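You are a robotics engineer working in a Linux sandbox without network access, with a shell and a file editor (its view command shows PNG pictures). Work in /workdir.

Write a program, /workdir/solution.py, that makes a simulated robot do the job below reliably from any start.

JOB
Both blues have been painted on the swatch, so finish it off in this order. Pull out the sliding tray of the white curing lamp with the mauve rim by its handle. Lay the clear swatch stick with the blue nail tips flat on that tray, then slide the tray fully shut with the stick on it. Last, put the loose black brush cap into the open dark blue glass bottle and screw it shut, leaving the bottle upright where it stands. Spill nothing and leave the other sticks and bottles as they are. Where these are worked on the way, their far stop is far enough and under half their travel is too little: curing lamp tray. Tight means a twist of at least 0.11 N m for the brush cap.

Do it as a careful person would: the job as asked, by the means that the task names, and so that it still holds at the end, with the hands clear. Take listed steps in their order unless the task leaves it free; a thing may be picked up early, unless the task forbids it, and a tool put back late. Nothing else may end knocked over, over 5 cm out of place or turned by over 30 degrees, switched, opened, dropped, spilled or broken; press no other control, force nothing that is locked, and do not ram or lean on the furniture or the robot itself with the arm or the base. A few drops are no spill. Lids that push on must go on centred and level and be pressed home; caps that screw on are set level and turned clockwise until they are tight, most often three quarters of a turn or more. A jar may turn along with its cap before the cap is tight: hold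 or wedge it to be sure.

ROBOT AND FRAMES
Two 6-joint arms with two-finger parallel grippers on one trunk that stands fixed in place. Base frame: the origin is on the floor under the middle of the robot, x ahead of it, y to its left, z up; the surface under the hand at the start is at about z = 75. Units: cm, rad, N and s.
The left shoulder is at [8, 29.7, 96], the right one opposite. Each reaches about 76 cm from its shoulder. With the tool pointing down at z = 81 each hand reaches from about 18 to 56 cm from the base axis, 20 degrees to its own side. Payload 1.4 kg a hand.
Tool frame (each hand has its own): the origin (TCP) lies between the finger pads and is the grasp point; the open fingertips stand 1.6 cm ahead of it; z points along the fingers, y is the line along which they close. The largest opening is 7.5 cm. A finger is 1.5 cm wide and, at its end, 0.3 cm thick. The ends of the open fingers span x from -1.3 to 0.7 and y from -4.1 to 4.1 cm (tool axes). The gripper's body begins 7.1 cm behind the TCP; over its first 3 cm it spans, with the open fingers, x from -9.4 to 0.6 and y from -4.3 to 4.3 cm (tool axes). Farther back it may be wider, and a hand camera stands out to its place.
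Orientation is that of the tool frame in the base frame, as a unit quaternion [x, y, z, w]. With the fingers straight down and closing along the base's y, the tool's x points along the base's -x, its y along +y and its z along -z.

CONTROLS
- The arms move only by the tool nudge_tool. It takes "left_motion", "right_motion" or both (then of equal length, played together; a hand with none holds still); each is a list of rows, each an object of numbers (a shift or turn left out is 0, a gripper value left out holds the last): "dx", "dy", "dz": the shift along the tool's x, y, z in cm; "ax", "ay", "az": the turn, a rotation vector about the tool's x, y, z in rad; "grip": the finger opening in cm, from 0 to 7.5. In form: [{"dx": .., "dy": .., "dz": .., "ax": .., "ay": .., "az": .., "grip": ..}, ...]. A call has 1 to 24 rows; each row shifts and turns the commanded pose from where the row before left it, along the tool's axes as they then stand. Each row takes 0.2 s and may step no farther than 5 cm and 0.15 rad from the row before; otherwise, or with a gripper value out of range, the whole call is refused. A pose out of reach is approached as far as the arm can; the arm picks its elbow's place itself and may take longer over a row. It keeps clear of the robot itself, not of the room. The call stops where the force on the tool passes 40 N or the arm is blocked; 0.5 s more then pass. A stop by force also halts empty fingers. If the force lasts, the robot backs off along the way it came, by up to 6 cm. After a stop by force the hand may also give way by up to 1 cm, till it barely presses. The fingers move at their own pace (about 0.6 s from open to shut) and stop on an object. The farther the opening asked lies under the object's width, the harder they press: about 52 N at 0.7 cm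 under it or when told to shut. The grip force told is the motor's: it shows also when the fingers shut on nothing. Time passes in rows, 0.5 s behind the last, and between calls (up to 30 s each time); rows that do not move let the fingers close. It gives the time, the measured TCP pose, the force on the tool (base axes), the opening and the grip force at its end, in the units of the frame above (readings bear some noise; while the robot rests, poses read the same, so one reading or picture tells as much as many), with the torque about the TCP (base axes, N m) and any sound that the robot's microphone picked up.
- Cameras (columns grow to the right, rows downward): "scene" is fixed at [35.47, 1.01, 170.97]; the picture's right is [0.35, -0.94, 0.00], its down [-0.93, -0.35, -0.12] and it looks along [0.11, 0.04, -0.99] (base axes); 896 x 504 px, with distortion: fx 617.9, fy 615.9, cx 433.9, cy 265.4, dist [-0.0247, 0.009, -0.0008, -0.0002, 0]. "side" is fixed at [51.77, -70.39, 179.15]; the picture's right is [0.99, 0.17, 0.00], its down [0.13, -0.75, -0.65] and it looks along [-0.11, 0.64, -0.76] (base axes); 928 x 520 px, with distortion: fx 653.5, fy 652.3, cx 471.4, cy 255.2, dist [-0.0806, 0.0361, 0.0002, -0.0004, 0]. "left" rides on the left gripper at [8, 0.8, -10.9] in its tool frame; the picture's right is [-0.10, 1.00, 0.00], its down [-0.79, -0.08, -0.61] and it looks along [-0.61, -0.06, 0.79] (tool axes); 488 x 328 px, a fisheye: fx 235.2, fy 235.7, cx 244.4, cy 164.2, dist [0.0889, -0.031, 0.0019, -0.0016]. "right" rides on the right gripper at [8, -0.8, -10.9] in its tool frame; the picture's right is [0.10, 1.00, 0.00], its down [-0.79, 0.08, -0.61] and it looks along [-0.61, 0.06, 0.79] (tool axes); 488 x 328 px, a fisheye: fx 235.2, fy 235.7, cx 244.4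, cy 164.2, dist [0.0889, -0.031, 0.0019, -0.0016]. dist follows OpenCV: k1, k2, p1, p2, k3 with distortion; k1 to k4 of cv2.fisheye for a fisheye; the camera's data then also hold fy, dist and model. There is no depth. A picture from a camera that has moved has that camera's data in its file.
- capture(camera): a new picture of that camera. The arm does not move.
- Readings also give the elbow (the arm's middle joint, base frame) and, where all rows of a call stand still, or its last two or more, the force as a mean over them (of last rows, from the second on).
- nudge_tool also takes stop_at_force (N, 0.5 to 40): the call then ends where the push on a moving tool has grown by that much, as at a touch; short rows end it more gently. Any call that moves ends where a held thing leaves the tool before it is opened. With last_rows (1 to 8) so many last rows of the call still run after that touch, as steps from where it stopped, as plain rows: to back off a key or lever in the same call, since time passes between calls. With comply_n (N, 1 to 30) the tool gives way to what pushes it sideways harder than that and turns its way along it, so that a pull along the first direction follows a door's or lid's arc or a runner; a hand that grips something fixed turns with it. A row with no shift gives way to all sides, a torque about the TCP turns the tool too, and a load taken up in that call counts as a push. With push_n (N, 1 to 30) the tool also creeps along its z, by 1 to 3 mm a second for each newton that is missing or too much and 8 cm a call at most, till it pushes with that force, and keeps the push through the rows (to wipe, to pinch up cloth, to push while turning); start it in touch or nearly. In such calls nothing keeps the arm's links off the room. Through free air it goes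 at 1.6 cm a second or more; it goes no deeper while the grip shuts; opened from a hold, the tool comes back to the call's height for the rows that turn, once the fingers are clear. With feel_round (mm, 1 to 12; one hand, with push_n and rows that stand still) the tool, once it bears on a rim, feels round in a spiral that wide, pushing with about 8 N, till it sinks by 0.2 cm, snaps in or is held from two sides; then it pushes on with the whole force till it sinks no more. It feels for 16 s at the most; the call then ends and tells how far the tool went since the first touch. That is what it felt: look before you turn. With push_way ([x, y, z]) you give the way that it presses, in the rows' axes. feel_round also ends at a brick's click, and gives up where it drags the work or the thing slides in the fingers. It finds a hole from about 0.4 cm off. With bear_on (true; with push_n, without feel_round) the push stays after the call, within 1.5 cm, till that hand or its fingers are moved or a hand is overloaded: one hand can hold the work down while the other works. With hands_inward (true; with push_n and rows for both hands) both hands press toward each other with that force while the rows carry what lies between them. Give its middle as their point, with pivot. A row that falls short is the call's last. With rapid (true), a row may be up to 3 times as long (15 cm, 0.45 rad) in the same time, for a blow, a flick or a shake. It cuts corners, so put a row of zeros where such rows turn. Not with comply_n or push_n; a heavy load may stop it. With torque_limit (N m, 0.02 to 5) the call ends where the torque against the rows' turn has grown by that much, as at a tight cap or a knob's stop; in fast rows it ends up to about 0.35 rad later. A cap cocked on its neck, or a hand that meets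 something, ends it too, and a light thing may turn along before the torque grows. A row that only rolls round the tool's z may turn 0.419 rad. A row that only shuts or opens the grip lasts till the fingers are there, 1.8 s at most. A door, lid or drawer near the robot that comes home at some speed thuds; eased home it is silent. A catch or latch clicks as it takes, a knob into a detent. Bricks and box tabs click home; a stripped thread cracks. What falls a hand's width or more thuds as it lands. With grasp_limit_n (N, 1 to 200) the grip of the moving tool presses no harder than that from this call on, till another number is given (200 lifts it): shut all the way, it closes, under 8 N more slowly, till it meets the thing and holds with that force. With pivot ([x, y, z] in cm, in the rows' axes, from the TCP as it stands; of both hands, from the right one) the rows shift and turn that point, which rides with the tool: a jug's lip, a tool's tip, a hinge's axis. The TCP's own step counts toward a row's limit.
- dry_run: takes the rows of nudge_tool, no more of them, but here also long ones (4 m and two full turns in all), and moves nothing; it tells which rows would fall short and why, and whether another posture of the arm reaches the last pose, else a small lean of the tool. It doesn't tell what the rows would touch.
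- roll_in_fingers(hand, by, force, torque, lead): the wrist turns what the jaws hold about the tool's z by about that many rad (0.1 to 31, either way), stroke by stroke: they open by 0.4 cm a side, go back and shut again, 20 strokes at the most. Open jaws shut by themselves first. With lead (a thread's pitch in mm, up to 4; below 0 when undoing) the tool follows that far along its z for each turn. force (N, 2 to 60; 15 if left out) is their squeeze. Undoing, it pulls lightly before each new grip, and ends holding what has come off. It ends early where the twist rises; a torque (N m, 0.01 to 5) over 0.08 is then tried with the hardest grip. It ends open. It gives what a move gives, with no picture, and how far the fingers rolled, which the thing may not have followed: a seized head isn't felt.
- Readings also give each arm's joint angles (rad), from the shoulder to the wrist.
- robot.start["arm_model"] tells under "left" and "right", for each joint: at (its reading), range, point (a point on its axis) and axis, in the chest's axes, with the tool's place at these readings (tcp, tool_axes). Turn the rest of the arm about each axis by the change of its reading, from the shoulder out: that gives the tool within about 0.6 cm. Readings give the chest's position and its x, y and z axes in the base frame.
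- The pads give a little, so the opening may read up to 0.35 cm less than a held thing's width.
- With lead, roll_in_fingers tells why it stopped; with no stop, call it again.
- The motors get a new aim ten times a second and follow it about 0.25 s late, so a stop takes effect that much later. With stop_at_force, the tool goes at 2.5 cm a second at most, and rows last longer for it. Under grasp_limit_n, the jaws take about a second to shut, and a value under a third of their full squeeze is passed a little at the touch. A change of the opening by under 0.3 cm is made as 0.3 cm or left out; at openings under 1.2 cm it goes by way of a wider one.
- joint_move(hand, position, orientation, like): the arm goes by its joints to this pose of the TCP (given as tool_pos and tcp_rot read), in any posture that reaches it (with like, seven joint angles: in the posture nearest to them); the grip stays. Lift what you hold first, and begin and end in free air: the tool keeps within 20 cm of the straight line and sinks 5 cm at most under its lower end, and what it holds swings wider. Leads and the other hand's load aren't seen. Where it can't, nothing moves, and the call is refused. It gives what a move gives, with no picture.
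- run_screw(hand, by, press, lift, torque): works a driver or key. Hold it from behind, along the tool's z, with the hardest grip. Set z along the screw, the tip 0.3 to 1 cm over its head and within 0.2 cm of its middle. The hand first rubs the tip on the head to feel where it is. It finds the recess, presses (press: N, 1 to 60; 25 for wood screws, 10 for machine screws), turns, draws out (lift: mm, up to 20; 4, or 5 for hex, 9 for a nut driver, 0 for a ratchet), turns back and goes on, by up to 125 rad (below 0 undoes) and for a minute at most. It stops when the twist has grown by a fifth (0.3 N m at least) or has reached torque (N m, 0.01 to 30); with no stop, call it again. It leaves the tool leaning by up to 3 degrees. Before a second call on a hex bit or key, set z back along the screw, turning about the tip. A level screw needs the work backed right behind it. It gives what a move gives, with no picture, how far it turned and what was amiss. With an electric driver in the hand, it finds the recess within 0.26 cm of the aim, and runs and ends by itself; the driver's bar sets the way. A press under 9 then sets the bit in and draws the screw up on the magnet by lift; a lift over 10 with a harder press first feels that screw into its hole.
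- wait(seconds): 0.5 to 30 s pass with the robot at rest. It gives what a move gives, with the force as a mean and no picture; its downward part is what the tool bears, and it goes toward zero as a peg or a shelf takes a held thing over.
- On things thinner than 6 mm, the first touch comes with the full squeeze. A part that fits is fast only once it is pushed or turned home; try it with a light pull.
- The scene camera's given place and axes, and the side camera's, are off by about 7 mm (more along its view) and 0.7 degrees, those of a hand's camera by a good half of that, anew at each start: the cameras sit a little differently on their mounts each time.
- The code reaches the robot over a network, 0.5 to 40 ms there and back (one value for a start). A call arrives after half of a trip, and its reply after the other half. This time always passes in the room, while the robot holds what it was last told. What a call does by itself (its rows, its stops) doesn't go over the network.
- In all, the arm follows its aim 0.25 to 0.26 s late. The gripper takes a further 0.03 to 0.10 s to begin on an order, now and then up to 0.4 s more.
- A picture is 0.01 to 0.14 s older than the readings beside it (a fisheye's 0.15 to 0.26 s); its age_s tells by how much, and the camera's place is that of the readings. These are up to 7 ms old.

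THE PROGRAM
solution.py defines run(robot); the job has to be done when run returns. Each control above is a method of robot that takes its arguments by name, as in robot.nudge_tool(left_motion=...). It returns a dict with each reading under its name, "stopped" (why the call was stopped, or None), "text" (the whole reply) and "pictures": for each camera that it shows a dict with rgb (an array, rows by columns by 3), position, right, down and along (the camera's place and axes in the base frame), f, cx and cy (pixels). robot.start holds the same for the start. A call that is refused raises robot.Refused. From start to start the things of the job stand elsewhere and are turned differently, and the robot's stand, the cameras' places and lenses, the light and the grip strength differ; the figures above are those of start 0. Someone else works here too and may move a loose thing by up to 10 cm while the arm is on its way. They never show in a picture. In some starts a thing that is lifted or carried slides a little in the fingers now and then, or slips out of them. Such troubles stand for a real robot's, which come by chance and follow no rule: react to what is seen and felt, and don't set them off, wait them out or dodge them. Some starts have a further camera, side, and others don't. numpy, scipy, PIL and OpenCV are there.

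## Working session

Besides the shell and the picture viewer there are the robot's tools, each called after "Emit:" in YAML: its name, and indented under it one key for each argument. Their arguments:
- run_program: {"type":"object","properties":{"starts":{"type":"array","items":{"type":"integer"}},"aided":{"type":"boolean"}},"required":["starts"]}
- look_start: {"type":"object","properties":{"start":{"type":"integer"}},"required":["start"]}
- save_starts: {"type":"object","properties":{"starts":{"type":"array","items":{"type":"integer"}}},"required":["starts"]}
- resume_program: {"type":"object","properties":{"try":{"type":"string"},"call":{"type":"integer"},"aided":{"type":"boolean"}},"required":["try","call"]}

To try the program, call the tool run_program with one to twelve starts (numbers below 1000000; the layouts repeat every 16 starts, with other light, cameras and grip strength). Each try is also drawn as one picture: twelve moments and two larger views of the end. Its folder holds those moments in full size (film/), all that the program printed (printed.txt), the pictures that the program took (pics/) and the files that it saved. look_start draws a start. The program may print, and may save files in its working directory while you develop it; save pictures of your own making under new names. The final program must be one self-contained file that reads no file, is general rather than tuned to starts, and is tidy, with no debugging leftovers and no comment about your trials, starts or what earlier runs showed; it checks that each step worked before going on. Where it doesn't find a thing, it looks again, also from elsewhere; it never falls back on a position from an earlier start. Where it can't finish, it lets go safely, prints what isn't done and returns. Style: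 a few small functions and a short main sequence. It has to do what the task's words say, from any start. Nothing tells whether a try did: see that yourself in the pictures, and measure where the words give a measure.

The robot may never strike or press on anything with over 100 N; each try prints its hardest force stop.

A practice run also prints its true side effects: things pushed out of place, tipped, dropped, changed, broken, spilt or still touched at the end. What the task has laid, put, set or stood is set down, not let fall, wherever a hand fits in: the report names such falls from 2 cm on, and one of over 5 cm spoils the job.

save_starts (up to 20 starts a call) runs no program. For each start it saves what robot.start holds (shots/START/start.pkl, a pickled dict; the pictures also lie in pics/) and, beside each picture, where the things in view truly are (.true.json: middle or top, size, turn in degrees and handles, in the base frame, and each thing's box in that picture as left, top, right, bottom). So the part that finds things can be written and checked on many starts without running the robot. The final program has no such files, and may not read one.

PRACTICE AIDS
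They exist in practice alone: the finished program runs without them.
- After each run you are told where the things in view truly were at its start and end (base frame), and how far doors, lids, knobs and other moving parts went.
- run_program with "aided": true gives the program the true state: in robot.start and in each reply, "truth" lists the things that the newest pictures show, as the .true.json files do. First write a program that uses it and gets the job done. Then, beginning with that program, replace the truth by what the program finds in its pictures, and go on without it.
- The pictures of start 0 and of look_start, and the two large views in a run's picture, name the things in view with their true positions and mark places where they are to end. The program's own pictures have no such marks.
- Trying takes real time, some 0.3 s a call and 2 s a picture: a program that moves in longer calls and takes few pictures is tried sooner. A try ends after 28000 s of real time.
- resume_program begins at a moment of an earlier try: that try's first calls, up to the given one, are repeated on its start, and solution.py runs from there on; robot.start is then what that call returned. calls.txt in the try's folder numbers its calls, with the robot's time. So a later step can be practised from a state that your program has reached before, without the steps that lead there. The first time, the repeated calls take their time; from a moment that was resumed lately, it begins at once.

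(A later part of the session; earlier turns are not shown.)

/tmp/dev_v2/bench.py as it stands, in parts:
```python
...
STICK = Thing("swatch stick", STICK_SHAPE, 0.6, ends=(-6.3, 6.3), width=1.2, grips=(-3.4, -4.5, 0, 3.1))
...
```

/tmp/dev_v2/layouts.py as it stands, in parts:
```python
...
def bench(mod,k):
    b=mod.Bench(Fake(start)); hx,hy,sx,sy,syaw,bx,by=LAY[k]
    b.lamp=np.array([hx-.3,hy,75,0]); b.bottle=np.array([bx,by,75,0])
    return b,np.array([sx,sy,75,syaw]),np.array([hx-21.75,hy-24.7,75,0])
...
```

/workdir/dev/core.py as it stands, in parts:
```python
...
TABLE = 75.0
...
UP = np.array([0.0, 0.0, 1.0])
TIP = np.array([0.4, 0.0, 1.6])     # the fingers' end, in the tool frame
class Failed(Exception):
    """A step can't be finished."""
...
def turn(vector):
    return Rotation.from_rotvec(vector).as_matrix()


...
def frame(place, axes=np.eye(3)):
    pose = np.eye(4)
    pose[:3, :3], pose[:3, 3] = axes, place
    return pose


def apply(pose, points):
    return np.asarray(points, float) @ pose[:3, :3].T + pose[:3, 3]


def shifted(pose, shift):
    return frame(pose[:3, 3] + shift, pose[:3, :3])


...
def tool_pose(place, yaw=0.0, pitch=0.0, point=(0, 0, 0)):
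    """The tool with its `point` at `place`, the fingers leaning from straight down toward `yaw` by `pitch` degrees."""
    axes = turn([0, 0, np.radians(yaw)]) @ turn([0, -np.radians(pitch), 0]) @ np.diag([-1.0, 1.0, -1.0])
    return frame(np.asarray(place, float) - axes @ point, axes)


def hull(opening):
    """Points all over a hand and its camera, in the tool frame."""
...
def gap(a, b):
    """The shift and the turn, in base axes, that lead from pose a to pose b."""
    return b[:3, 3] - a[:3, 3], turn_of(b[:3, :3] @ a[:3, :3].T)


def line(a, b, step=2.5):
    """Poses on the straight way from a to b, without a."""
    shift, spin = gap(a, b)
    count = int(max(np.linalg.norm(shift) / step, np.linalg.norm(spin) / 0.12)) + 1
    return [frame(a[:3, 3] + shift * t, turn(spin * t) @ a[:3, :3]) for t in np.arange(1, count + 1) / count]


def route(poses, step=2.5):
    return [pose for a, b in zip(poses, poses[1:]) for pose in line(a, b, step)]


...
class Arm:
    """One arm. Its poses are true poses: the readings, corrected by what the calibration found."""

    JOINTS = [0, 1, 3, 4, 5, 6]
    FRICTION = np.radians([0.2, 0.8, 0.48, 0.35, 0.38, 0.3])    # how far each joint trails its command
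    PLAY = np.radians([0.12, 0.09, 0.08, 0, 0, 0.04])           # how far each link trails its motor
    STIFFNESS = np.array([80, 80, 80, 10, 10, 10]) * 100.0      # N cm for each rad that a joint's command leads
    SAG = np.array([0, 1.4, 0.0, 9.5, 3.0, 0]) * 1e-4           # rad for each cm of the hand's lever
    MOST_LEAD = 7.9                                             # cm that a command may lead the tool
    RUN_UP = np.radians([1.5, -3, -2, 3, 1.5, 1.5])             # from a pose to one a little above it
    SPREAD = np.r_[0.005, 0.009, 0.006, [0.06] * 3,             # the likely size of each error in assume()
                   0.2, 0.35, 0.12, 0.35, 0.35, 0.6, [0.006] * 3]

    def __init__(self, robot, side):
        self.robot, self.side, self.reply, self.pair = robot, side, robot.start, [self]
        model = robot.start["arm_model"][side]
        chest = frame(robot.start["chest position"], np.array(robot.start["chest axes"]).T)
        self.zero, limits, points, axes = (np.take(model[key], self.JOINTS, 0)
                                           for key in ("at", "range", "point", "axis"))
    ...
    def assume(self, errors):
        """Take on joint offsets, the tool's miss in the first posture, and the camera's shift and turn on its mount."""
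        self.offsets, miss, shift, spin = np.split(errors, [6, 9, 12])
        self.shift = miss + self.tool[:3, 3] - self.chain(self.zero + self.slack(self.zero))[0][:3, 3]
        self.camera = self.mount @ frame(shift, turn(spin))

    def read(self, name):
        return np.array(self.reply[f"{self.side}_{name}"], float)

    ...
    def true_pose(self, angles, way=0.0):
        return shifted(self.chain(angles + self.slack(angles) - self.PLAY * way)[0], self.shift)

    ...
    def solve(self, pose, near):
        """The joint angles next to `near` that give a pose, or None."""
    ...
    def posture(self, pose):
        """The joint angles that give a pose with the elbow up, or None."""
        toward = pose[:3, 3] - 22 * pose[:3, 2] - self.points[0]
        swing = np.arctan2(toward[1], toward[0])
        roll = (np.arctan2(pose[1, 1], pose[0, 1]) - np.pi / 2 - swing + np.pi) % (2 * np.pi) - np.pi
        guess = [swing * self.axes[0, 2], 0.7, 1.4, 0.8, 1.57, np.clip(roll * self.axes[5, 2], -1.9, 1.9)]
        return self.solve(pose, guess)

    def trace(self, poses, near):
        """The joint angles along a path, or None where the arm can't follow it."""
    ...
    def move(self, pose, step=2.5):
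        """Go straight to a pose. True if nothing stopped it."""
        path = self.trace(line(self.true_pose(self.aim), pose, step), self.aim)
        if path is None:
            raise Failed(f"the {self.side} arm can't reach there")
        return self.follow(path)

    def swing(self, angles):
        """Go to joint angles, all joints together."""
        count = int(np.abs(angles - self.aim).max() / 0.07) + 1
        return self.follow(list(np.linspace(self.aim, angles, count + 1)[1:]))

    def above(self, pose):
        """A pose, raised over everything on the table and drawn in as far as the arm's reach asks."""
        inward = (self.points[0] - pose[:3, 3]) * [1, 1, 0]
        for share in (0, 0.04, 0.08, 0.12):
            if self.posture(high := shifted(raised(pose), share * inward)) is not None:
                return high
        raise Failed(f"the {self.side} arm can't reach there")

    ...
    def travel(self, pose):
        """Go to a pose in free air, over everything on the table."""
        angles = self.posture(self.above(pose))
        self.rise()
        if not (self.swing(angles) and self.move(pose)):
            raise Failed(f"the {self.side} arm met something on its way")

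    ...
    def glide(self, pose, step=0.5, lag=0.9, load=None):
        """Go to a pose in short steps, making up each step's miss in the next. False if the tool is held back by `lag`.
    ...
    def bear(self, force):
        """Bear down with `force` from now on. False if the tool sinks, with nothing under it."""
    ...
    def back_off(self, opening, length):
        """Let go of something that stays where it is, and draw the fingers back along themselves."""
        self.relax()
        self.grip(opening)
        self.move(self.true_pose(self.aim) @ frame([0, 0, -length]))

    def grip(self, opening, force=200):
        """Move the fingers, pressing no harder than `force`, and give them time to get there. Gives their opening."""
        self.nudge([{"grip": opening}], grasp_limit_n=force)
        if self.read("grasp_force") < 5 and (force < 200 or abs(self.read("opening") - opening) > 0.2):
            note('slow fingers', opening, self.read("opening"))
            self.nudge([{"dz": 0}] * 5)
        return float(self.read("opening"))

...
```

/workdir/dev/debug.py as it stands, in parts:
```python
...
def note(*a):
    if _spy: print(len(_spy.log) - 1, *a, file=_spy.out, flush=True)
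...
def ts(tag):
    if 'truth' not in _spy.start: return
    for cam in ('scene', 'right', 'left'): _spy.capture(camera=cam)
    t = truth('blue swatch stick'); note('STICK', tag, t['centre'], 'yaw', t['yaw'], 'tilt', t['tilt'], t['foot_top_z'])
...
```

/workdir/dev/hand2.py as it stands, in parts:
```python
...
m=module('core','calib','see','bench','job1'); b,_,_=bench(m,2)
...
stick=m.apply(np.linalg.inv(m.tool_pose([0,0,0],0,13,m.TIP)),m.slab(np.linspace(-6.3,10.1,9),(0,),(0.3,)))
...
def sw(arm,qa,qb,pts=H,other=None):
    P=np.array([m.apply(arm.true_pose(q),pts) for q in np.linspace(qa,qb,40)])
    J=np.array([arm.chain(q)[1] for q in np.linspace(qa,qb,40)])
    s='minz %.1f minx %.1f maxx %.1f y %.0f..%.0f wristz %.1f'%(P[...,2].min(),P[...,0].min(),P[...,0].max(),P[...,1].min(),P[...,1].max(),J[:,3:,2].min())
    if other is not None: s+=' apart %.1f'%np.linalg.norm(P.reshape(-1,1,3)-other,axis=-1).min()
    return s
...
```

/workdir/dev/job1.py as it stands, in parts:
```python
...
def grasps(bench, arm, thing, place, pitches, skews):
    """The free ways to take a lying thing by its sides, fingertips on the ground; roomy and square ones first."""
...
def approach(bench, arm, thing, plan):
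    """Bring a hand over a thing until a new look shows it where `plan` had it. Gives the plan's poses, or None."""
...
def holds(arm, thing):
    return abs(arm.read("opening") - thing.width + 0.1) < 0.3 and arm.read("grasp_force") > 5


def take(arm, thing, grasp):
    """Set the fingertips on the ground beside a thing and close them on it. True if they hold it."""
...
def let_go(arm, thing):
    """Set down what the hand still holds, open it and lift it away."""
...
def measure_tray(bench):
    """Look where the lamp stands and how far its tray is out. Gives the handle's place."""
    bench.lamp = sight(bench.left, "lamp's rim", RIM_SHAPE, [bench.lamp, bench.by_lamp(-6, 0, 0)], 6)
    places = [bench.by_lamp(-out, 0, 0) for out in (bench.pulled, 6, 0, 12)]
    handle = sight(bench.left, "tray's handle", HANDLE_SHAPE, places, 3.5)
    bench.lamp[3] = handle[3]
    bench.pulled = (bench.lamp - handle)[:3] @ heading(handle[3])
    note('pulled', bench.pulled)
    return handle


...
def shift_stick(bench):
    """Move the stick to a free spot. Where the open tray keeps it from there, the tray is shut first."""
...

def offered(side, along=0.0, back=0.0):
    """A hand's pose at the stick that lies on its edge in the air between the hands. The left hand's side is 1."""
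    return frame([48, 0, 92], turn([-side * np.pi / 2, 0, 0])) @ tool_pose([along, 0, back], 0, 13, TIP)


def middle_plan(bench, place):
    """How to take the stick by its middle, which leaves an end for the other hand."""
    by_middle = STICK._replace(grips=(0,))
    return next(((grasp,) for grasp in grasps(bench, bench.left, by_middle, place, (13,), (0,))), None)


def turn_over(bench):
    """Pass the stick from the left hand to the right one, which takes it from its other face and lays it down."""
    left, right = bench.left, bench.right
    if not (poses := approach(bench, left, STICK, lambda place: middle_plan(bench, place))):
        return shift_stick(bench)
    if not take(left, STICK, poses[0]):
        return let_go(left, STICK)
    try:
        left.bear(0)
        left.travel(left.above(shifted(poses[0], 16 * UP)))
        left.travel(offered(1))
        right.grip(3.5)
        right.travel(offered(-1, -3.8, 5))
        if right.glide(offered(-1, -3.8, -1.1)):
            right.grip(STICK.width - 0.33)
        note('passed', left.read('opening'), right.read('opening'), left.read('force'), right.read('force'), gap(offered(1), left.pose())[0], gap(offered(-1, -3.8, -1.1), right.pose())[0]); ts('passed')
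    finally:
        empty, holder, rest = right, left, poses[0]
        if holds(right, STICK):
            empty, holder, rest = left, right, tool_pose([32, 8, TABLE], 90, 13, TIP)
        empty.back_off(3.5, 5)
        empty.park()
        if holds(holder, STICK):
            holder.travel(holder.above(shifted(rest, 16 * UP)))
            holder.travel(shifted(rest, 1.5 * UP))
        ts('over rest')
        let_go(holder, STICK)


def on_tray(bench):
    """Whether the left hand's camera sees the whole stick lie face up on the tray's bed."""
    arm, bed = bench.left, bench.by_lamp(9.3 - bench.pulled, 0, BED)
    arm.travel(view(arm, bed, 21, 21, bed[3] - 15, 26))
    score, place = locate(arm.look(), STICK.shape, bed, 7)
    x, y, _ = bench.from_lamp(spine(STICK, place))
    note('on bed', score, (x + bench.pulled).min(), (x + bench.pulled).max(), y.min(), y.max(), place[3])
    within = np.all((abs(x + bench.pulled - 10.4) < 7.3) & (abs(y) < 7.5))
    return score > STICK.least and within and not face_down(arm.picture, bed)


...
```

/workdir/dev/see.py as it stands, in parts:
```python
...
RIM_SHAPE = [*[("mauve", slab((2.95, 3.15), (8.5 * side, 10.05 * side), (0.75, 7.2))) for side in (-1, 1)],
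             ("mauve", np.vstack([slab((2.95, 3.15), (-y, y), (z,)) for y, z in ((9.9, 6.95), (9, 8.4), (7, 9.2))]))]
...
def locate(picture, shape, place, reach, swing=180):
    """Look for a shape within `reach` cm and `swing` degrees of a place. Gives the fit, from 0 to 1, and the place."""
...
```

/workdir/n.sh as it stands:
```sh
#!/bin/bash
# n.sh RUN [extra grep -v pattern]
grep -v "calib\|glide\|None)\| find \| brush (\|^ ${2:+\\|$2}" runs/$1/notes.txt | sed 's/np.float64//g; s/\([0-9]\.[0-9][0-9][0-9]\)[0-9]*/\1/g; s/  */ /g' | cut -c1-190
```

```bash
cd /workdir; python3 - <<'E'
p='dev/job1.py'; s=open(p).read()
a=s.index('def offered(side'); b=s.index('def on_tray(bench):')
s=s[:a]+'''def offered(side, along=0.0, back=0.0):
    """A hand's pose at the stick that is held on its edge between the hands. The left hand's side is 1."""
    return frame([52, 0, 93], turn([-side * np.pi / 2, 0, 0])) @ tool_pose([along, 0, back], 0, 13, TIP)


def hand_over(left, right):
    """Pass the stick from the left hand to the right one, which takes it from its other face."""
    right.grip(3.5)
    for arm, pose in ((left, offered(1)), (right, offered(-1, -3.8, 5))):
        angles = arm.solve(pose, Arm.POINTING_INWARD)
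        if angles is None or not arm.swing(angles):
            raise Failed("the stick can't be passed between the hands")
    if right.glide(offered(-1, -3.8, -1.1)):
        right.grip(STICK.width - 0.33)
    note('passed', left.read('opening'), right.read('opening'), left.read('force'), right.read('force'), gap(offered(1), left.pose())[0], gap(offered(-1, -3.8, -1.1), right.pose())[0]); ts('passed')
    (left if holds(right, STICK) else right).back_off(3.5, 5)


def middle_plan(bench, place):
    """How to take the stick by its middle, which leaves an end for the other hand."""
    by_middle = STICK._replace(grips=(0,))
    return next(((grasp,) for grasp in grasps(bench, bench.left, by_middle, place, (13,), (0,))), None)


def turn_over(bench):
    """Take the stick with the left hand, and lay it down on its other face with the right one."""
    left, right = bench.left, bench.right
    if not (poses := approach(bench, left, STICK, lambda place: middle_plan(bench, place))):
        return shift_stick(bench)
    try:
        if take(left, STICK, poses[0]) and left.bear(0) and left.move(left.above(shifted(poses[0], 16 * UP)), 1.2):
            hand_over(left, right)
    finally:
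        empty, holder, rest = right, left, poses[0]
        if holds(right, STICK):
            empty, holder, rest = left, right, tool_pose([32, 8, TABLE], 90, 13, TIP)
        empty.park()
        if holds(holder, STICK):
            holder.travel(holder.above(shifted(rest, 16 * UP)))
            holder.move(shifted(rest, 1.5 * UP), 1.2)
        let_go(holder, STICK)


'''+s[b:]
s=s.replace('''    bench.lamp[3] = handle[3]
''','''    score, rim = locate(bench.left.picture, RIM_SHAPE, bench.lamp, 2, 10)
    if score > 0.7:     # seen together, the two have the same error
        bench.lamp = rim
    bench.lamp[3] = handle[3]
''')
open(p,'w').write(s)
p='dev/core.py'; s=open(p).read()
s=s.replace('''    SPREAD = np.r_''','''    POINTING_INWARD = np.radians([10, 50, 105, -65, 25, 90])    # a posture with the hand level, on its side
    SPREAD = np.r_''')
open(p,'w').write(s)
E
cat > dev/hand3.py <<'E'
exec(open('/workdir/dev/hand2.py').read().split('for P in')[0])
L,R=b.left,b.right; rng=np.random.default_rng(0); G=m.Arm.POINTING_INWARD
ql=L.solve(m.offered(1),G); HL=np.vstack([m.hull(1.2),stick[:7]]); lo=[]
for x,y,yaw in product((24,28,32,36,40,44),(0,10,20,30,40),range(0,180,30)):
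    g=next(m.grasps(b,L,m.STICK._replace(grips=(0,)),np.array([x,y,75,yaw]),(13,),(0,)),None)
    if g is None: continue
    q=L.posture(L.above(m.shifted(g,16*m.UP))); P=np.vstack([m.apply(L.true_pose(q),HL) for q in np.linspace(q,ql,30)])
    lo.append((P[:,2].min(),P[P[:,0]>57][:,2].min()))
print(np.percentile(lo,[0,10,50],axis=0))
rest=m.tool_pose([32,8,75],90,13,m.TIP); qa=R.solve(m.offered(-1,-3.8,-1.1),G); qb=R.posture(m.shifted(rest,16*m.UP))
P=np.vstack([m.apply(R.true_pose(q),H) for q in np.linspace(qa,qb,30)]); print('right lays',sw(R,qa,qb),P[P[:,0]>57][:,2].min())
park=lambda a:a.posture(m.tool_pose([28,42*np.sign(a.points[0,1]),100]))
lh=m.apply(m.offered(1),HL); rh=m.apply(m.offered(-1,-3.8,-1.1),np.vstack([m.hull(1.2),stick]))
print('  right comes',sw(R,park(R),R.solve(m.offered(-1,-3.8,5),G),m.hull(3.5),lh))
print('  left goes',sw(L,L.solve(m.offered(1,0,5),G),park(L),m.hull(3.5),rh))
bad=np.zeros(3)
for n in range(400):
    for k,(arm,ps) in enumerate(((L,[m.offered(1),m.offered(1,0,5),m.offered(1,0,0)]),(R,[m.offered(-1,-3.8,5),m.offered(-1,-3.8,-1.1)]))):
        arm.assume(rng.normal(size=15)*arm.SPREAD)
        q=arm.solve(ps[0],G); bad[k]+= q is None or arm.trace(m.route(ps),q) is None
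    q=R.posture(R.above(m.shifted(rest,16*m.UP))); bad[2]+=R.trace(m.line(R.true_pose(q),m.shifted(rest,-2*m.UP)),q) is None
print(bad)
E
python3 dev/hand3.py; ./b.sh core calib see bench job1 job2 e21
```

```text
[[81.95 85.3 ]
 [84.8  86.68]
 [86.74 88.7 ]]
right lays minz 84.1 minx 27.7 maxx 59.4 y -14..21 wristz 93.1 89.39935183394107
  right comes minz 88.7 minx 16.0 maxx 60.1 y -46..-5 wristz 93.1 apart 5.3
  left goes minz 88.7 minx 16.0 maxx 62.7 y 5..46 wristz 93.1 apart 4.2
[0. 0. 0.]
```

Emit:
run_program:
  starts: [9,233,316,6,11]
  aided: true

```text
start 9: the program ran to its end; ended at 483 s after 409 calls; force stops 0; side effects: none; picture: runs/055_start9/film.png
truly, at the start (base frame, cm): curing lamp tray middle [65.7, 9.5, 76.2], slid to 0.0 (shut 0.0, open 12.5); blue swatch stick middle [23.9, 11.5, 75.2], turned 34.0 degrees; blue polish bottle middle [35.9, -10.5, 77.6], turned -10.0 degrees; brush cap middle [36.7, -15.2, 75.9], turned -90.0 degrees; yellow swatch stick middle [54.5, -7.4, 75.3], turned 179.0 degrees; practice tip stick middle [46.3, 35.3, 75.2], turned -90.0 degrees; thirty second button middle [62.5, 13.1, 84.3], slid to -0.0 (shut 0.0, open 0.2); sixty second button middle [62.5, 9.5, 84.3], slid to -0.0 (shut 0.0, open 0.2); practice tip stick middle [49.4, 35.2, 75.2], turned -92.0 degrees; ninety-nine second button middle [62.5, 5.9, 84.3], slid to -0.0 (shut 0.0, open 0.2); brush cap middle [52.8, -27.4, 76.0], turned -47.0 degrees; practice tip stick middle [52.5, 34.0, 75.2], turned -89.0 degrees; green swatch stick middle [53.1, -31.3, 75.3], turned -177.0 degrees; dryer fan middle [62.6, 32.5, 83.2], turned to -0.0 degrees (shut 0.0, open 360.0); nail dryer middle [63.0, 32.5, 79.9], turned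 -90.0 degrees; blue gel bottle middle [60.4, -28.9, 77.7], turned -4.0 degrees
truly, at the end (base frame, cm): curing lamp tray middle [65.7, 9.5, 76.2], slid to 0.0 (shut 0.0, open 12.5); blue swatch stick middle [65.1, 9.9, 76.4], turned 124.0 degrees; curing lamp bed top [66.9, 9.5, 76.2], turned -91.0 degrees; blue polish bottle middle [35.9, -10.5, 77.6], turned -10.0 degrees; practice tip stick middle [46.3, 35.3, 75.2], turned -90.0 degrees; practice tip stick middle [49.4, 35.2, 75.2], turned -92.0 degrees; pink swatch stick middle [52.8, -42.2, 75.3], turned -179.0 degrees; purple swatch stick middle [52.6, -48.5, 75.3], turned -178.0 degrees; orange swatch stick middle [53.2, -45.3, 75.3], turned 178.0 degrees; practice tip stick middle [52.5, 34.0, 75.2], turned -89.0 degrees; brush cap middle [52.8, -27.4, 76.0], turned -47.0 degrees; lint-free wipe middle [50.6, -56.6, 75.0], its own corners [[47.2, -53.7, 75.0], [47.8, -59.9, 75.0], [54.0, -59.5, 75.0], [53.4, -53.3, 75.0]], 100% lying open; green swatch stick middle [53.1, -31.3, 75.3], turned -177.0 degrees; brush cap middle [36.7, -15.2, 75.9], turned -90.0 degrees; lint-free wipe middle [48.9, -64.1, 75.0], its own corners [[46.1, -60.6, 75.0], [45.5, -66.8, 75.1], [51.7, -67.6, 75.0], [52.3, -61.4, 75.1]], 100% lying open; dryer fan middle [62.6, 32.5, 83.2], turned to -0.0 degrees (shut 0.0, open 360.0)
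truly, parts that move: curing lamp tray slides from 0 (shut) to 125 (open) mm: 0 at the start, 0 to 122.3 on the way, 0 at the end; thirty second button slides from 0 (shut) to 2 (open) mm: -0 at the start, -0 to -0 on the way, -0 at the end; sixty second button slides from 0 (shut) to 2 (open) mm: -0 at the start, -0 to -0 on the way, -0 at the end; ninety-nine second button slides from 0 (shut) to 2 (open) mm: -0 at the start, -0 to -0 on the way, -0 at the end; dryer fan turns from 0 (shut) to 360 (open) degrees: -0 at the start, -0 to -0 on the way, -0 at the end; dryer switch turns from -12 (shut) to 12 (open) degrees: -12 at the start, -12 to -12 on the way, -12 at the end

start 233: the program ran to its end; ended at 648 s after 509 calls; force stops 0; side effects: none; picture: runs/055_start233/film.png
truly, at the start (base frame, cm): curing lamp tray middle [65.7, 9.5, 76.2], slid to 0.0 (shut 0.0, open 12.5); blue swatch stick middle [23.9, 11.5, 75.2], turned 34.0 degrees; blue polish bottle middle [35.9, -10.5, 77.6], turned -10.0 degrees; brush cap middle [36.7, -15.2, 75.9], turned -90.0 degrees; yellow swatch stick middle [54.5, -7.4, 75.3], turned 179.0 degrees; thirty second button middle [62.5, 13.1, 84.3], slid to -0.0 (shut 0.0, open 0.2); practice tip stick middle [46.3, 35.3, 75.2], turned -90.0 degrees; sixty second button middle [62.5, 9.5, 84.3], slid to -0.0 (shut 0.0, open 0.2); ninety-nine second button middle [62.5, 5.9, 84.3], slid to -0.0 (shut 0.0, open 0.2); practice tip stick middle [49.4, 35.2, 75.2], turned -92.0 degrees; brush cap middle [52.8, -27.4, 76.0], turned -47.0 degrees; practice tip stick middle [52.5, 34.0, 75.2], turned -89.0 degrees; dryer fan middle [62.6, 32.5, 83.2], turned to -0.0 degrees (shut 0.0, open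 360.0); green swatch stick middle [53.1, -31.3, 75.3], turned -177.0 degrees; nail dryer middle [63.0, 32.5, 79.9], turned -90.0 degrees; gel curing lamp middle [68.0, 9.5, 79.6], turned -90.0 degrees
truly, at the end (base frame, cm): curing lamp tray middle [65.7, 9.5, 76.2], slid to 0.01 (shut 0.0, open 12.5); blue swatch stick middle [65.5, 9.6, 76.4], turned 125.0 degrees; curing lamp bed top [67.0, 9.5, 76.2], turned -90.0 degrees; blue polish bottle middle [35.9, -10.5, 77.6], turned -10.0 degrees; practice tip stick middle [46.3, 35.3, 75.2], turned -90.0 degrees; practice tip stick middle [49.4, 35.2, 75.2], turned -92.0 degrees; pink swatch stick middle [52.8, -42.2, 75.3], turned -179.0 degrees; purple swatch stick middle [52.6, -48.5, 75.3], turned -178.0 degrees; orange swatch stick middle [53.2, -45.3, 75.3], turned 178.0 degrees; practice tip stick middle [52.5, 34.0, 75.2], turned -89.0 degrees; brush cap middle [52.8, -27.4, 76.0], turned -47.0 degrees; lint-free wipe middle [50.6, -56.6, 75.0], its own corners [[47.2, -53.7, 75.0], [47.8, -59.9, 75.0], [54.0, -59.5, 75.0], [53.4, -53.3, 75.0]], 100% lying open; green swatch stick middle [53.1, -31.3, 75.3], turned -177.0 degrees; brush cap middle [36.7, -15.2, 75.9], turned -90.0 degrees; lint-free wipe middle [48.9, -64.1, 75.0], its own corners [[46.1, -60.6, 75.0], [45.5, -66.8, 75.1], [51.7, -67.6, 75.0], [52.3, -61.4, 75.1]], 100% lying open; dryer fan middle [62.6, 32.5, 83.2], turned to -0.0 degrees (shut 0.0, open 360.0)
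truly, parts that move: curing lamp tray slides from 0 (shut) to 125 (open) mm: 0 at the start, 0 to 124.7 on the way, 0.1 at the end; thirty second button slides from 0 (shut) to 2 (open) mm: -0 at the start, -0 to -0 on the way, -0 at the end; sixty second button slides from 0 (shut) to 2 (open) mm: -0 at the start, -0 to -0 on the way, -0 at the end; ninety-nine second button slides from 0 (shut) to 2 (open) mm: -0 at the start, -0 to -0 on the way, -0 at the end; dryer fan turns from 0 (shut) to 360 (open) degrees: -0 at the start, -0 to -0 on the way, -0 at the end; dryer switch turns from -12 (shut) to 12 (open) degrees: -12 at the start, -12 to -12 on the way, -12 at the end

start 316: the program ran to its end; ended at 216 s after 136 calls; force stops 0; side effects: none; picture: runs/055_start316/film.png
truly, at the start (base frame, cm): curing lamp tray middle [70.7, 9.5, 76.2], slid to 0.0 (shut 0.0, open 12.5); blue swatch stick middle [46.4, 11.6, 75.2], turned 104.0 degrees; curing lamp bed top [72.0, 9.5, 76.2], turned -90.0 degrees; blue polish bottle middle [35.9, -4.1, 77.6], turned -83.0 degrees; brush cap middle [41.7, -15.2, 75.9], turned -90.0 degrees; yellow swatch stick middle [59.5, -7.4, 75.3], turned 179.0 degrees; practice tip stick middle [51.3, 35.3, 75.2], turned -90.0 degrees; brush cap middle [57.8, -27.4, 76.0], turned -47.0 degrees; practice tip stick middle [54.4, 35.2, 75.2], turned -92.0 degrees; thirty second button middle [67.5, 13.1, 84.3], slid to -0.0 (shut 0.0, open 0.2); green swatch stick middle [58.1, -31.3, 75.3], turned -177.0 degrees; sixty second button middle [67.5, 9.5, 84.3], slid to -0.0 (shut 0.0, open 0.2); practice tip stick middle [57.5, 34.0, 75.2], turned -89.0 degrees; ninety-nine second button middle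 [67.5, 5.9, 84.3], slid to -0.0 (shut 0.0, open 0.2); blue gel bottle middle [65.4, -28.9, 77.7], turned -4.0 degrees; dryer fan middle [67.6, 32.5, 83.2], turned to -0.0 degrees (shut 0.0, open 360.0)
truly, at the end (base frame, cm): curing lamp tray middle [70.7, 9.5, 76.2], slid to 0.0 (shut 0.0, open 12.5); blue swatch stick middle [37.2, 23.5, 75.2], turned 109.0 degrees; curing lamp bed top [72.0, 9.5, 76.2], turned -90.0 degrees; blue polish bottle middle [35.9, -4.1, 77.6], turned -83.0 degrees; sixty second button middle [67.5, 9.5, 84.3], slid to -0.0 (shut 0.0, open 0.2); thirty second button middle [67.5, 13.1, 84.3], slid to -0.0 (shut 0.0, open 0.2); ninety-nine second button middle [67.5, 5.9, 84.3], slid to -0.0 (shut 0.0, open 0.2); gel curing lamp middle [73.0, 9.5, 79.6], turned -90.0 degrees; yellow swatch stick middle [59.5, -7.4, 75.3], turned 179.0 degrees; dryer switch middle [72.4, 26.7, 76.8], turned to -12.0 degrees (shut -12.0, open 12.0); practice tip stick middle [57.5, 34.0, 75.2], turned -89.0 degrees; dryer fan middle [67.6, 32.5, 83.2], turned to -0.0 degrees (shut 0.0, open 360.0); nail dryer middle [68.0, 32.5, 79.9], turned -90.0 degrees; practice tip stick middle [54.4, 35.2, 75.2], turned -92.0 degrees; orange gel bottle middle [76.5, -9.5, 77.7], turned -102.0 degrees; brush cap middle [76.5, -9.5, 79.3], turned -102.0 degrees
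truly, parts that move: curing lamp tray slides from 0 (shut) to 125 (open) mm: 0 at the start, 0 to 0 on the way, 0 at the end; thirty second button slides from 0 (shut) to 2 (open) mm: -0 at the start, -0 to -0 on the way, -0 at the end; sixty second button slides from 0 (shut) to 2 (open) mm: -0 at the start, -0 to -0 on the way, -0 at the end; ninety-nine second button slides from 0 (shut) to 2 (open) mm: -0 at the start, -0 to -0 on the way, -0 at the end; dryer fan turns from 0 (shut) to 360 (open) degrees: -0 at the start, -0 to -0 on the way, -0 at the end; dryer switch turns from -12 (shut) to 12 (open) degrees: -12 at the start, -12 to -12 on the way, -12 at the end
Traceback (most recent call last):
  File "solution.py", line 1407, in run
    try: _run(_spy)
         ~~~~^^^^^^
  File "solution.py", line 1347, in run
    open_tray(bench)
    ~~~~~~~~~^^^^^^^
  File "solution.py", line 1016, in open_tray
    return move_tray(bench, PULL, PULL - 1.7, PULL + 2)
  File "solution.py", line 988, in move_tray
    slide_tray(bench, handle, out)
    ~~~~~~~~~~^^^^^^^^^^^^^^^^^^^^
  File "solution.py", line 972, in slide_tray
    with holding_lamp(bench):
         ~~~~~~~~~~~~^^^^^^^
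  File "solution.py", line 948, in holding_lamp
    raise Failed("the lamp can't be held")
<run_path>.Failed: the lamp can't be held

start 6: the program ran to its end; ended at 926 s after 728 calls; force stops 0; side effects: none; picture: runs/055_start6/film.png
truly, at the start (base frame, cm): curing lamp tray middle [70.7, 14.5, 76.2], slid to 0.0 (shut 0.0, open 12.5); blue swatch stick middle [35.9, 24.7, 75.2], turned 13.0 degrees; curing lamp bed top [72.0, 14.5, 76.2], turned -90.0 degrees; blue polish bottle middle [39.3, -1.8, 77.6], turned -28.0 degrees; brush cap middle [41.7, -10.2, 75.9], turned -90.0 degrees; practice tip stick middle [51.3, 40.3, 75.2], turned -90.0 degrees; practice tip stick middle [54.4, 40.2, 75.2], turned -92.0 degrees; thirty second button middle [67.5, 18.1, 84.3], slid to -0.0 (shut 0.0, open 0.2); sixty second button middle [67.5, 14.5, 84.3], slid to -0.0 (shut 0.0, open 0.2); practice tip stick middle [57.5, 39.0, 75.2], turned -89.0 degrees; ninety-nine second button middle [67.5, 10.9, 84.3], slid to -0.0 (shut 0.0, open 0.2); dryer fan middle [67.6, 37.5, 83.2], turned to -0.0 degrees (shut 0.0, open 360.0); yellow swatch stick middle [59.5, -2.4, 75.3], turned 179.0 degrees; nail dryer middle [68.0, 37.5, 79.9], turned -90.0 degrees; gel curing lamp middle [73.0, 14.5, 79.6], turned -90.0 degrees; brush cap middle [57.8, -22.4, 76.0], turned -47.0 degrees
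truly, at the end (base frame, cm): curing lamp tray middle [70.6, 14.5, 76.2], slid to 0.0 (shut 0.0, open 12.5); blue swatch stick middle [71.2, 14.6, 76.4], turned -50.0 degrees; curing lamp bed top [71.9, 14.4, 76.2], turned -91.0 degrees; blue polish bottle middle [39.3, -1.8, 77.6], turned -28.0 degrees; practice tip stick middle [51.3, 40.3, 75.2], turned -90.0 degrees; practice tip stick middle [54.4, 40.2, 75.2], turned -92.0 degrees; purple swatch stick middle [57.6, -43.6, 75.3], turned -178.0 degrees; lint-free wipe middle [55.6, -51.6, 75.0], its own corners [[52.2, -48.7, 75.0], [52.8, -54.9, 75.0], [59.0, -54.5, 75.0], [58.4, -48.3, 75.0]], 100% lying open; pink swatch stick middle [57.8, -37.3, 75.3], turned -179.0 degrees; practice tip stick middle [57.5, 39.0, 75.2], turned -89.0 degrees; orange swatch stick middle [58.2, -40.4, 75.3], turned 178.0 degrees; lint-free wipe middle [53.9, -59.1, 75.0], its own corners [[51.1, -55.6, 75.0], [50.5, -61.8, 75.1], [56.7, -62.6, 75.0], [57.3, -56.4, 75.1]], 100% lying open; brush cap middle [41.7, -10.2, 75.9], turned -90.0 degrees; brush cap middle [57.9, -22.6, 76.0], turned -47.0 degrees; green swatch stick middle [58.2, -26.4, 75.3], turned -177.0 degrees; dryer fan middle [67.6, 37.5, 83.2], turned to -0.0 degrees (shut 0.0, open 360.0)
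truly, parts that move: curing lamp tray slides from 0 (shut) to 125 (open) mm: 0 at the start, 0 to 124.5 on the way, 0 at the end; thirty second button slides from 0 (shut) to 2 (open) mm: -0 at the start, -0 to -0 on the way, -0 at the end; sixty second button slides from 0 (shut) to 2 (open) mm: -0 at the start, -0 to -0 on the way, -0 at the end; ninety-nine second button slides from 0 (shut) to 2 (open) mm: -0 at the start, -0 to -0 on the way, -0 at the end; dryer fan turns from 0 (shut) to 360 (open) degrees: -0 at the start, -0 to -0 on the way, -0 at the end; dryer switch turns from -12 (shut) to 12 (open) degrees: -12 at the start, -12 to -12 on the way, -12 at the end

start 11: the program ran to its end; ended at 640 s after 488 calls; force stops 0; side effects: none; picture: runs/055_start11/film.png
truly, at the start (base frame, cm): curing lamp tray middle [65.7, 4.5, 76.2], slid to 0.0 (shut 0.0, open 12.5); blue swatch stick middle [38.9, 11.0, 75.2], turned 16.0 degrees; blue polish bottle middle [30.9, -24.7, 77.6], turned -100.0 degrees; brush cap middle [36.7, -20.2, 75.9], turned -90.0 degrees; practice tip stick middle [46.3, 30.3, 75.2], turned -90.0 degrees; practice tip stick middle [49.4, 30.2, 75.2], turned -92.0 degrees; brush cap middle [52.8, -32.4, 76.0], turned -47.0 degrees; practice tip stick middle [52.5, 29.0, 75.2], turned -89.0 degrees; green swatch stick middle [53.1, -36.3, 75.3], turned -177.0 degrees; yellow swatch stick middle [54.5, -12.4, 75.3], turned 179.0 degrees; spray bottle middle [56.6, 67.0, 100.5], turned -160.0 degrees; blue gel bottle middle [60.4, -33.9, 77.7], turned -4.0 degrees; dryer fan middle [62.6, 27.5, 83.2], turned to -0.0 degrees (shut 0.0, open 360.0); flowered work mat middle [60.8, -33.0, 75.1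], turned -90.0 degrees; pink swatch stick middle [52.8, -47.2, 75.3], turned -179.0 degrees; brush cap middle [63.1, -39.6, 79.3], turned -117.0 degrees
truly, at the end (base frame, cm): curing lamp tray middle [65.7, 4.6, 76.2], slid to 0.01 (shut 0.0, open 12.5); blue swatch stick middle [66.9, 4.6, 76.4], turned -48.0 degrees; curing lamp bed top [67.0, 4.6, 76.2], turned -90.0 degrees; blue polish bottle middle [30.9, -24.7, 77.6], turned -100.0 degrees; brush cap middle [36.7, -20.2, 75.9], turned -90.0 degrees; practice tip stick middle [46.3, 30.3, 75.2], turned -90.0 degrees; brush cap middle [52.8, -32.4, 76.0], turned -47.0 degrees; practice tip stick middle [49.4, 30.2, 75.2], turned -92.0 degrees; pink swatch stick middle [52.8, -47.2, 75.3], turned -179.0 degrees; green swatch stick middle [53.1, -36.3, 75.3], turned -177.0 degrees; orange swatch stick middle [53.1, -50.3, 75.3], turned 178.0 degrees; purple swatch stick middle [52.5, -53.5, 75.3], turned -178.0 degrees; practice tip stick middle [52.5, 29.0, 75.2], turned -89.0 degrees; spray bottle middle [56.6, 67.0, 100.5], turned -160.0 degrees; lint-free wipe middle [50.6, -61.6, 75.0], its own corners [[47.2, -58.7, 75.0], [47.8, -64.9, 75.0], [54.0, -64.5, 75.0], [53.4, -58.3, 75.0]], 100% lying open; brush cap middle [63.1, -39.6, 79.3], turned -117.0 degrees
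truly, parts that move: curing lamp tray slides from 0 (shut) to 125 (open) mm: 0 at the start, 0 to 121 on the way, 0.1 at the end; dryer fan turns from 0 (shut) to 360 (open) degrees: -0 at the start, -0 to -0 on the way, -0 at the end; ninety-nine second button slides from 0 (shut) to 2 (open) mm: -0 at the start, -0 to -0 on the way, -0 at the end; sixty second button slides from 0 (shut) to 2 (open) mm: -0 at the start, -0 to -0 on the way, -0 at the end; thirty second button slides from 0 (shut) to 2 (open) mm: -0 at the start, -0 to -0 on the way, -0 at the end; dryer switch turns from -12 (shut) to 12 (open) degrees: -12 at the start, -12 to -12 on the way, -12 at the end
```

```bash
cd /workdir; tail -32 runs/055_start316/notes.txt | sed 's/np.float64//g; s/  */ /g' | cut -c1-200; for s in 9 233 6 11; do echo == $s; ./n.sh 055_start$s 'bear\|lower\|settle\|sight\|touch\|hold\|held \[\|slow\|approach' | cut -c1-150 ; done
```

```text
79 bear [ 0.19 -0.09 0.16] [-0.29 -0. -0.09] [ 1. -1.6 -1.6] [ 0.02 -0.02 0.01] [-0.13 0.06 -0.21]
80 lower 0.5 [ 0.68 -0.22 0.14] [-0.9 0.2 7.7]
80 laid [37.75 20.26 74.95] [-0.9 0.2 7.7]
84 find swatch stick (0.6, None)
89 find swatch stick (0.8785136342048645, array([ 36.79, 23.13, 75. , 109. ]))
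89 find swatch stick (0.6, None)
94 find swatch stick (0.8789145350456238, array([ 36.79, 23.13, 75. , 109. ]))
98 sight lamp's rim 0.8186833262443542 [61.09 9.49 75. 1. ]
102 sight tray's handle 0.7120308876037598 [61.42 9.49 75. 1. ]
102 pulled -0.12067981967625575
105 glide [ 0. -1.26 0.25] [-6.5 3.5 1.9]
106 glide [-0.06 -1.39 2.01] [-4.4 1.5 1.9]
107 glide [-1.14 0.08 -0.75] [-5.9 2.2 1.2]
108 glide [-1.35 -0.82 0.12] [-4.8 1.8 1.8]
109 glide [-0.19 -0.16 -1.09] [-5.6 1.8 1.8]
110 glide [-0.19 -1.41 1.58] [-7.7 4. 2.5]
111 glide [-1.11 -1.8 0.26] [-4.8 1.3 1.9]
112 glide [-0.32 -1.64 0.9 ] [-6.9 3.7 0.6]
113 glide [-0.54 -1.33 0.82] [-5.8 2.1 1.6]
114 glide [-0.04 -0.29 0.66] [ 1.8 -1.6 0.6]
115 glide [-1.08 -0.85 -0.54] [-7.4 2.9 1.3]
117 slow fingers 0 0.0
121 glide [-0.78 -0.24 -2.54] [-2.9 -1.1 1.6]
122 glide [0.74 0.87 4.17] [4.8 1.5 0.5]
123 glide [ 0.66 -0.28 2.68] [0.5 0. 1.7]
124 glide [ 0.26 -0.27 2.45] [0.5 0.3 2.2]
125 bear [-0.02 -0.12 -0.22] [-0.27 -0.04 -0.2 ] [1.2 0.4 4.7] [-0.01 0.1 0.01] [0.85 0.62 3.09]
126 bear [-0.03 -0.14 -0.35] [-0.36 -0. -0.09] [-10.8 -4. 5.6] [-0.03 -0.07 -0.01] [1.83 1.11 5.29]
127 bear [ 0.08 -0.11 -0.4 ] [-0.31 -0.16 -0.28] [2.2 0.8 8.3] [ 0.07 0.05 -0.02] [3.03 1.69 7.5 ]
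128 STOP nudge_tool stopped in row 1 (right hand): the arm was blocked; the commanded pose is now the measured one
128 
128 bear [ 0.05 -0. 0.16] [ 0.07 -0.14 -0.02] [0.8 0.6 0.7] [ 0.08 -0.11 0.06] [0. 0. 0.]
== 9
61 pulled -0.160
114 LAMP all 12.22 [[44.4, 9.7, 75.8]] [-1.0, 0.01, -0.04]
131 pulled 11.898
160 took 1.02 8.3 [ 0.11 -0.06 -0. ]
164 laid [35.55 26.45 75.58] [-2. -0.2 6.2]
179 STICK flipped [36.9, 23.0, 75.2] yaw 110.0 tilt 0
198 took 1.02 10.8 [-0.01 -0.08 -0.04]
200 STOP nudge_tool stopped in row 3 (left hand): the held thing left the tool; the commanded pose is now the measured one
200 
211 STICK flipped [37.1, 23.1, 75.2] yaw 110.0 tilt 0
230 took 1.02 8.3 [ 0. -0.11 -0.07]
232 STOP nudge_tool stopped in row 3 (left hand): the held thing left the tool; the commanded pose is now the measured one
232 
243 STICK flipped [37.2, 23.0, 75.2] yaw 110.0 tilt 0
262 took 1.02 9.0 [-0.05 0.05 -0.08]
264 STOP nudge_tool stopped in row 3 (left hand): the held thing left the tool; the commanded pose is now the measured one
264 
275 STICK flipped [37.4, 23.0, 75.2] yaw 110.0 tilt 0
288 pulled 11.977
298 face 0.872 0.0
307 took 1.16 20.7 [ 0.04 -0.13 0.03]
315 laid [54.05 8.01 76.18] [-2.4 0.8 1.6]
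323 on bed 0.824 4.561 11.698 -5.021 5.361 124.5
323 face 0.824 0.0
331 pulled 11.975
380 KEY heard thud
383 LAMP all -0.0 [[56.8, 9.7, 76.5]] [-1.0, 0.02, 0.0]
400 pulled -0.129
== 233
61 pulled -0.120
114 LAMP all 12.41 [[44.3, 9.5, 75.9]] [-1.0, 0.0, -0.03]
131 pulled 12.108
160 took 0.86 0.6 [ 0.27 -0.05 0.03]
175 STICK flipped [26.5, 2.0, 75.2] yaw 33.0 tilt 0
204 took 1.01 10.8 [ 0.13 -0.12 0.03]
207 laid [36.65 23.78 75.63] [-1. -0.2 4.9]
222 STICK flipped [37.1, 23.4, 75.2] yaw 111.0 tilt 0
241 took 1.01 10.9 [ 0.4 -0.25 0.03]
262 passed 1.01 1.05 [-2.8 0.6 1.6] [-3.9 -1.4 1.5] [0.11 0.01 0.37] [-0.06 -0.12 0.09]
265 STICK passed [52.8, -0.8, 93.6] yaw 180.0 tilt 93 [92.8, 94.4]
280 laid [31.93 7.88 75.1 ] [-0.5 -1. 5.4]
289 STICK flipped [32.5, 11.0, 75.2] yaw -89.0 tilt 169
302 pulled 12.278
312 face 0.801 0.698
331 took 1.03 9.0 [-0.1 0.01 0.08]
352 passed 1.01 1.15 [-3.6 0.8 1.2] [-2.8 -1. 2.1] [0.07 0.13 0.28] [ 0.02 -0.13 0.01]
355 STICK passed [53.0, -0.7, 93.5] yaw 1.0 tilt 102 [92.7, 94.3]
370 laid [31.93 7.97 75.09] [-1.2 -1.1 6.1]
387 pulled 12.238
397 face 0.879 0.0
406 took 1.13 21.7 [ 0.05 -0.06 0.25]
415 laid [54.41 7.78 76.18] [-3.3 0.8 3.4]
423 on bed 0.803 4.930 12.246 -5.292 4.965 126.0
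423 face 0.802 0.0
431 pulled 12.118
481 KEY heard thud
483 LAMP all -0.0 [[56.8, 9.5, 76.5]] [-1.0, 0.0, 0.0]
500 pulled -0.170
== 6
61 pulled -0.172
114 LAMP all 12.45 [[49.3, 14.5, 75.8]] [-1.0, 0.0, -0.04]
131 pulled 12.108
150 took 1.01 26.0 [ 0.11 0.07 -0.02]
171 STOP nudge_tool stopped in row 1 (left hand): the held thing left the tool; the commanded pose is now the measured one
171 
171 passed 0.94 1.13 [ 0.2 0.4 -0.6] [-1.5 -0.4 0.8] [-0.01 -0.13 0.22] [0.02 0. 0.03]
174 STICK passed [52.4, -0.4, 93.3] yaw -8.0 tilt 102 [92.5, 94.1]
189 laid [32.04 7.92 75.19] [-1.3 -1.3 5.3]
198 STICK flipped [32.2, 12.1, 75.2] yaw 90.0 tilt 169
211 pulled 12.226
221 face 0.832 0.679
240 took 0.94 1.6 [-0.31 -0.13 0.07]
260 pulled 12.146
270 face 0.837 0.646
289 took 1.01 11.0 [-0.42 -0.04 0.17]
310 STOP nudge_tool stopped in row 1 (left hand): the held thing left the tool; the commanded pose is now the measured one
310 KEY heard thud
310 
310 passed 0.82 0.94 [ 0.8 -0.4 -1.1] [ 0.8 0.5 -0.2] [0.15 0.09 0.14] [ 0.08 -0.14 -0.08]
313 STICK passed [53.1, -3.5, 75.6] yaw 51.0 tilt 3 [75.1, 76.2]
336 pulled 12.144
364 pulled 12.222
412 KEY heard thud
415 LAMP all -0.0 [[61.8, 14.5, 76.5]] [-1.0, 0.01, 0.0]
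432 pulled -0.170
457 STOP nudge_tool stopped in row 1 (left hand): the held thing left the tool; the commanded pose is now the measured one
457 
457 took 0.86 0.1 [ 0.2 -0.3 0. ]
480 pulled -0.129
533 LAMP all 12.36 [[49.3, 14.8, 75.8]] [-1.0, 0.01, -0.04]
550 pulled 12.031
580 took 1.17 15.7 [ 0.06 -0.1 0.12]
584 laid [34.82 33.98 75.09] [-2. -1.5 7. ]
606 pulled 12.031
616 face 0.870 0.0
625 took 1.17 15.8 [-0.16 -0.08 0.06]
634 laid [56.12 17.62 76.09] [ 0. -0.2 2.7]
642 on bed 0.862 5.047 13.230 -4.711 4.869 -50.0
642 face 0.862 0.0
650 pulled 12.031
702 LAMP all -0.0 [[61.7, 14.6, 76.5]] [-1.0, 0.02, 0.0]
719 pulled -0.170
== 11
77 took 1.13 21.4 [-0.08 0.11 0.02]
80 laid [35.34 22.03 75.04] [-3.3 -0.3 8.3]
102 pulled -0.091
155 LAMP all 12.07 [[44.6, 4.6, 75.9]] [-1.0, 0.0, -0.04]
172 pulled 11.816
191 took 0.92 1.8 [-0.15 -0.07 0.04]
203 STICK flipped [30.4, 24.0, 75.2] yaw -70.0 tilt 0
222 took 1.04 10.4 [-0.07 -0.08 0.08]
243 passed 1.04 1.18 [-2.7 0. 1.2] [-4.4 -2.3 3.3] [0.14 0.08 0.27] [ 0.02 -0.08 0.04]
246 STICK passed [52.6, 0.3, 93.4] yaw -1.0 tilt 90 [92.7, 94.2]
260 laid [32.15 8.37 75.13] [-0.2 -1. 4.1]
269 STICK flipped [32.3, 12.9, 75.2] yaw 90.0 tilt 169
282 pulled 11.895
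292 face 0.814 0.618
311 took 0.99 25.1 [-0.43 0.14 0.07]
332 passed 0.98 0.98 [-3.2 0.3 1.9] [-3.1 -2.1 1.4] [-0. -0.02 0.24] [ 0.01 -0.04 0. ]
335 STICK passed [52.2, 0.2, 93.4] yaw -180.0 tilt 102 [92.6, 94.1]
349 laid [32.09 8.39 75.12] [1.5 0.7 6.8]
366 pulled 11.897
376 face 0.872 0.0
385 took 1.13 22.0 [-0.09 -0.09 0.16]
394 laid [51.96 7.41 76.26] [-0.6 0.9 5.2]
402 on bed 0.871 5.253 13.684 -4.764 4.598 -47.0
402 face 0.871 0.0
410 pulled 11.897
458 KEY heard thud
462 LAMP all -0.0 [[56.8, 4.6, 76.5]] [-1.0, 0.0, 0.0]
479 pulled -0.080
```

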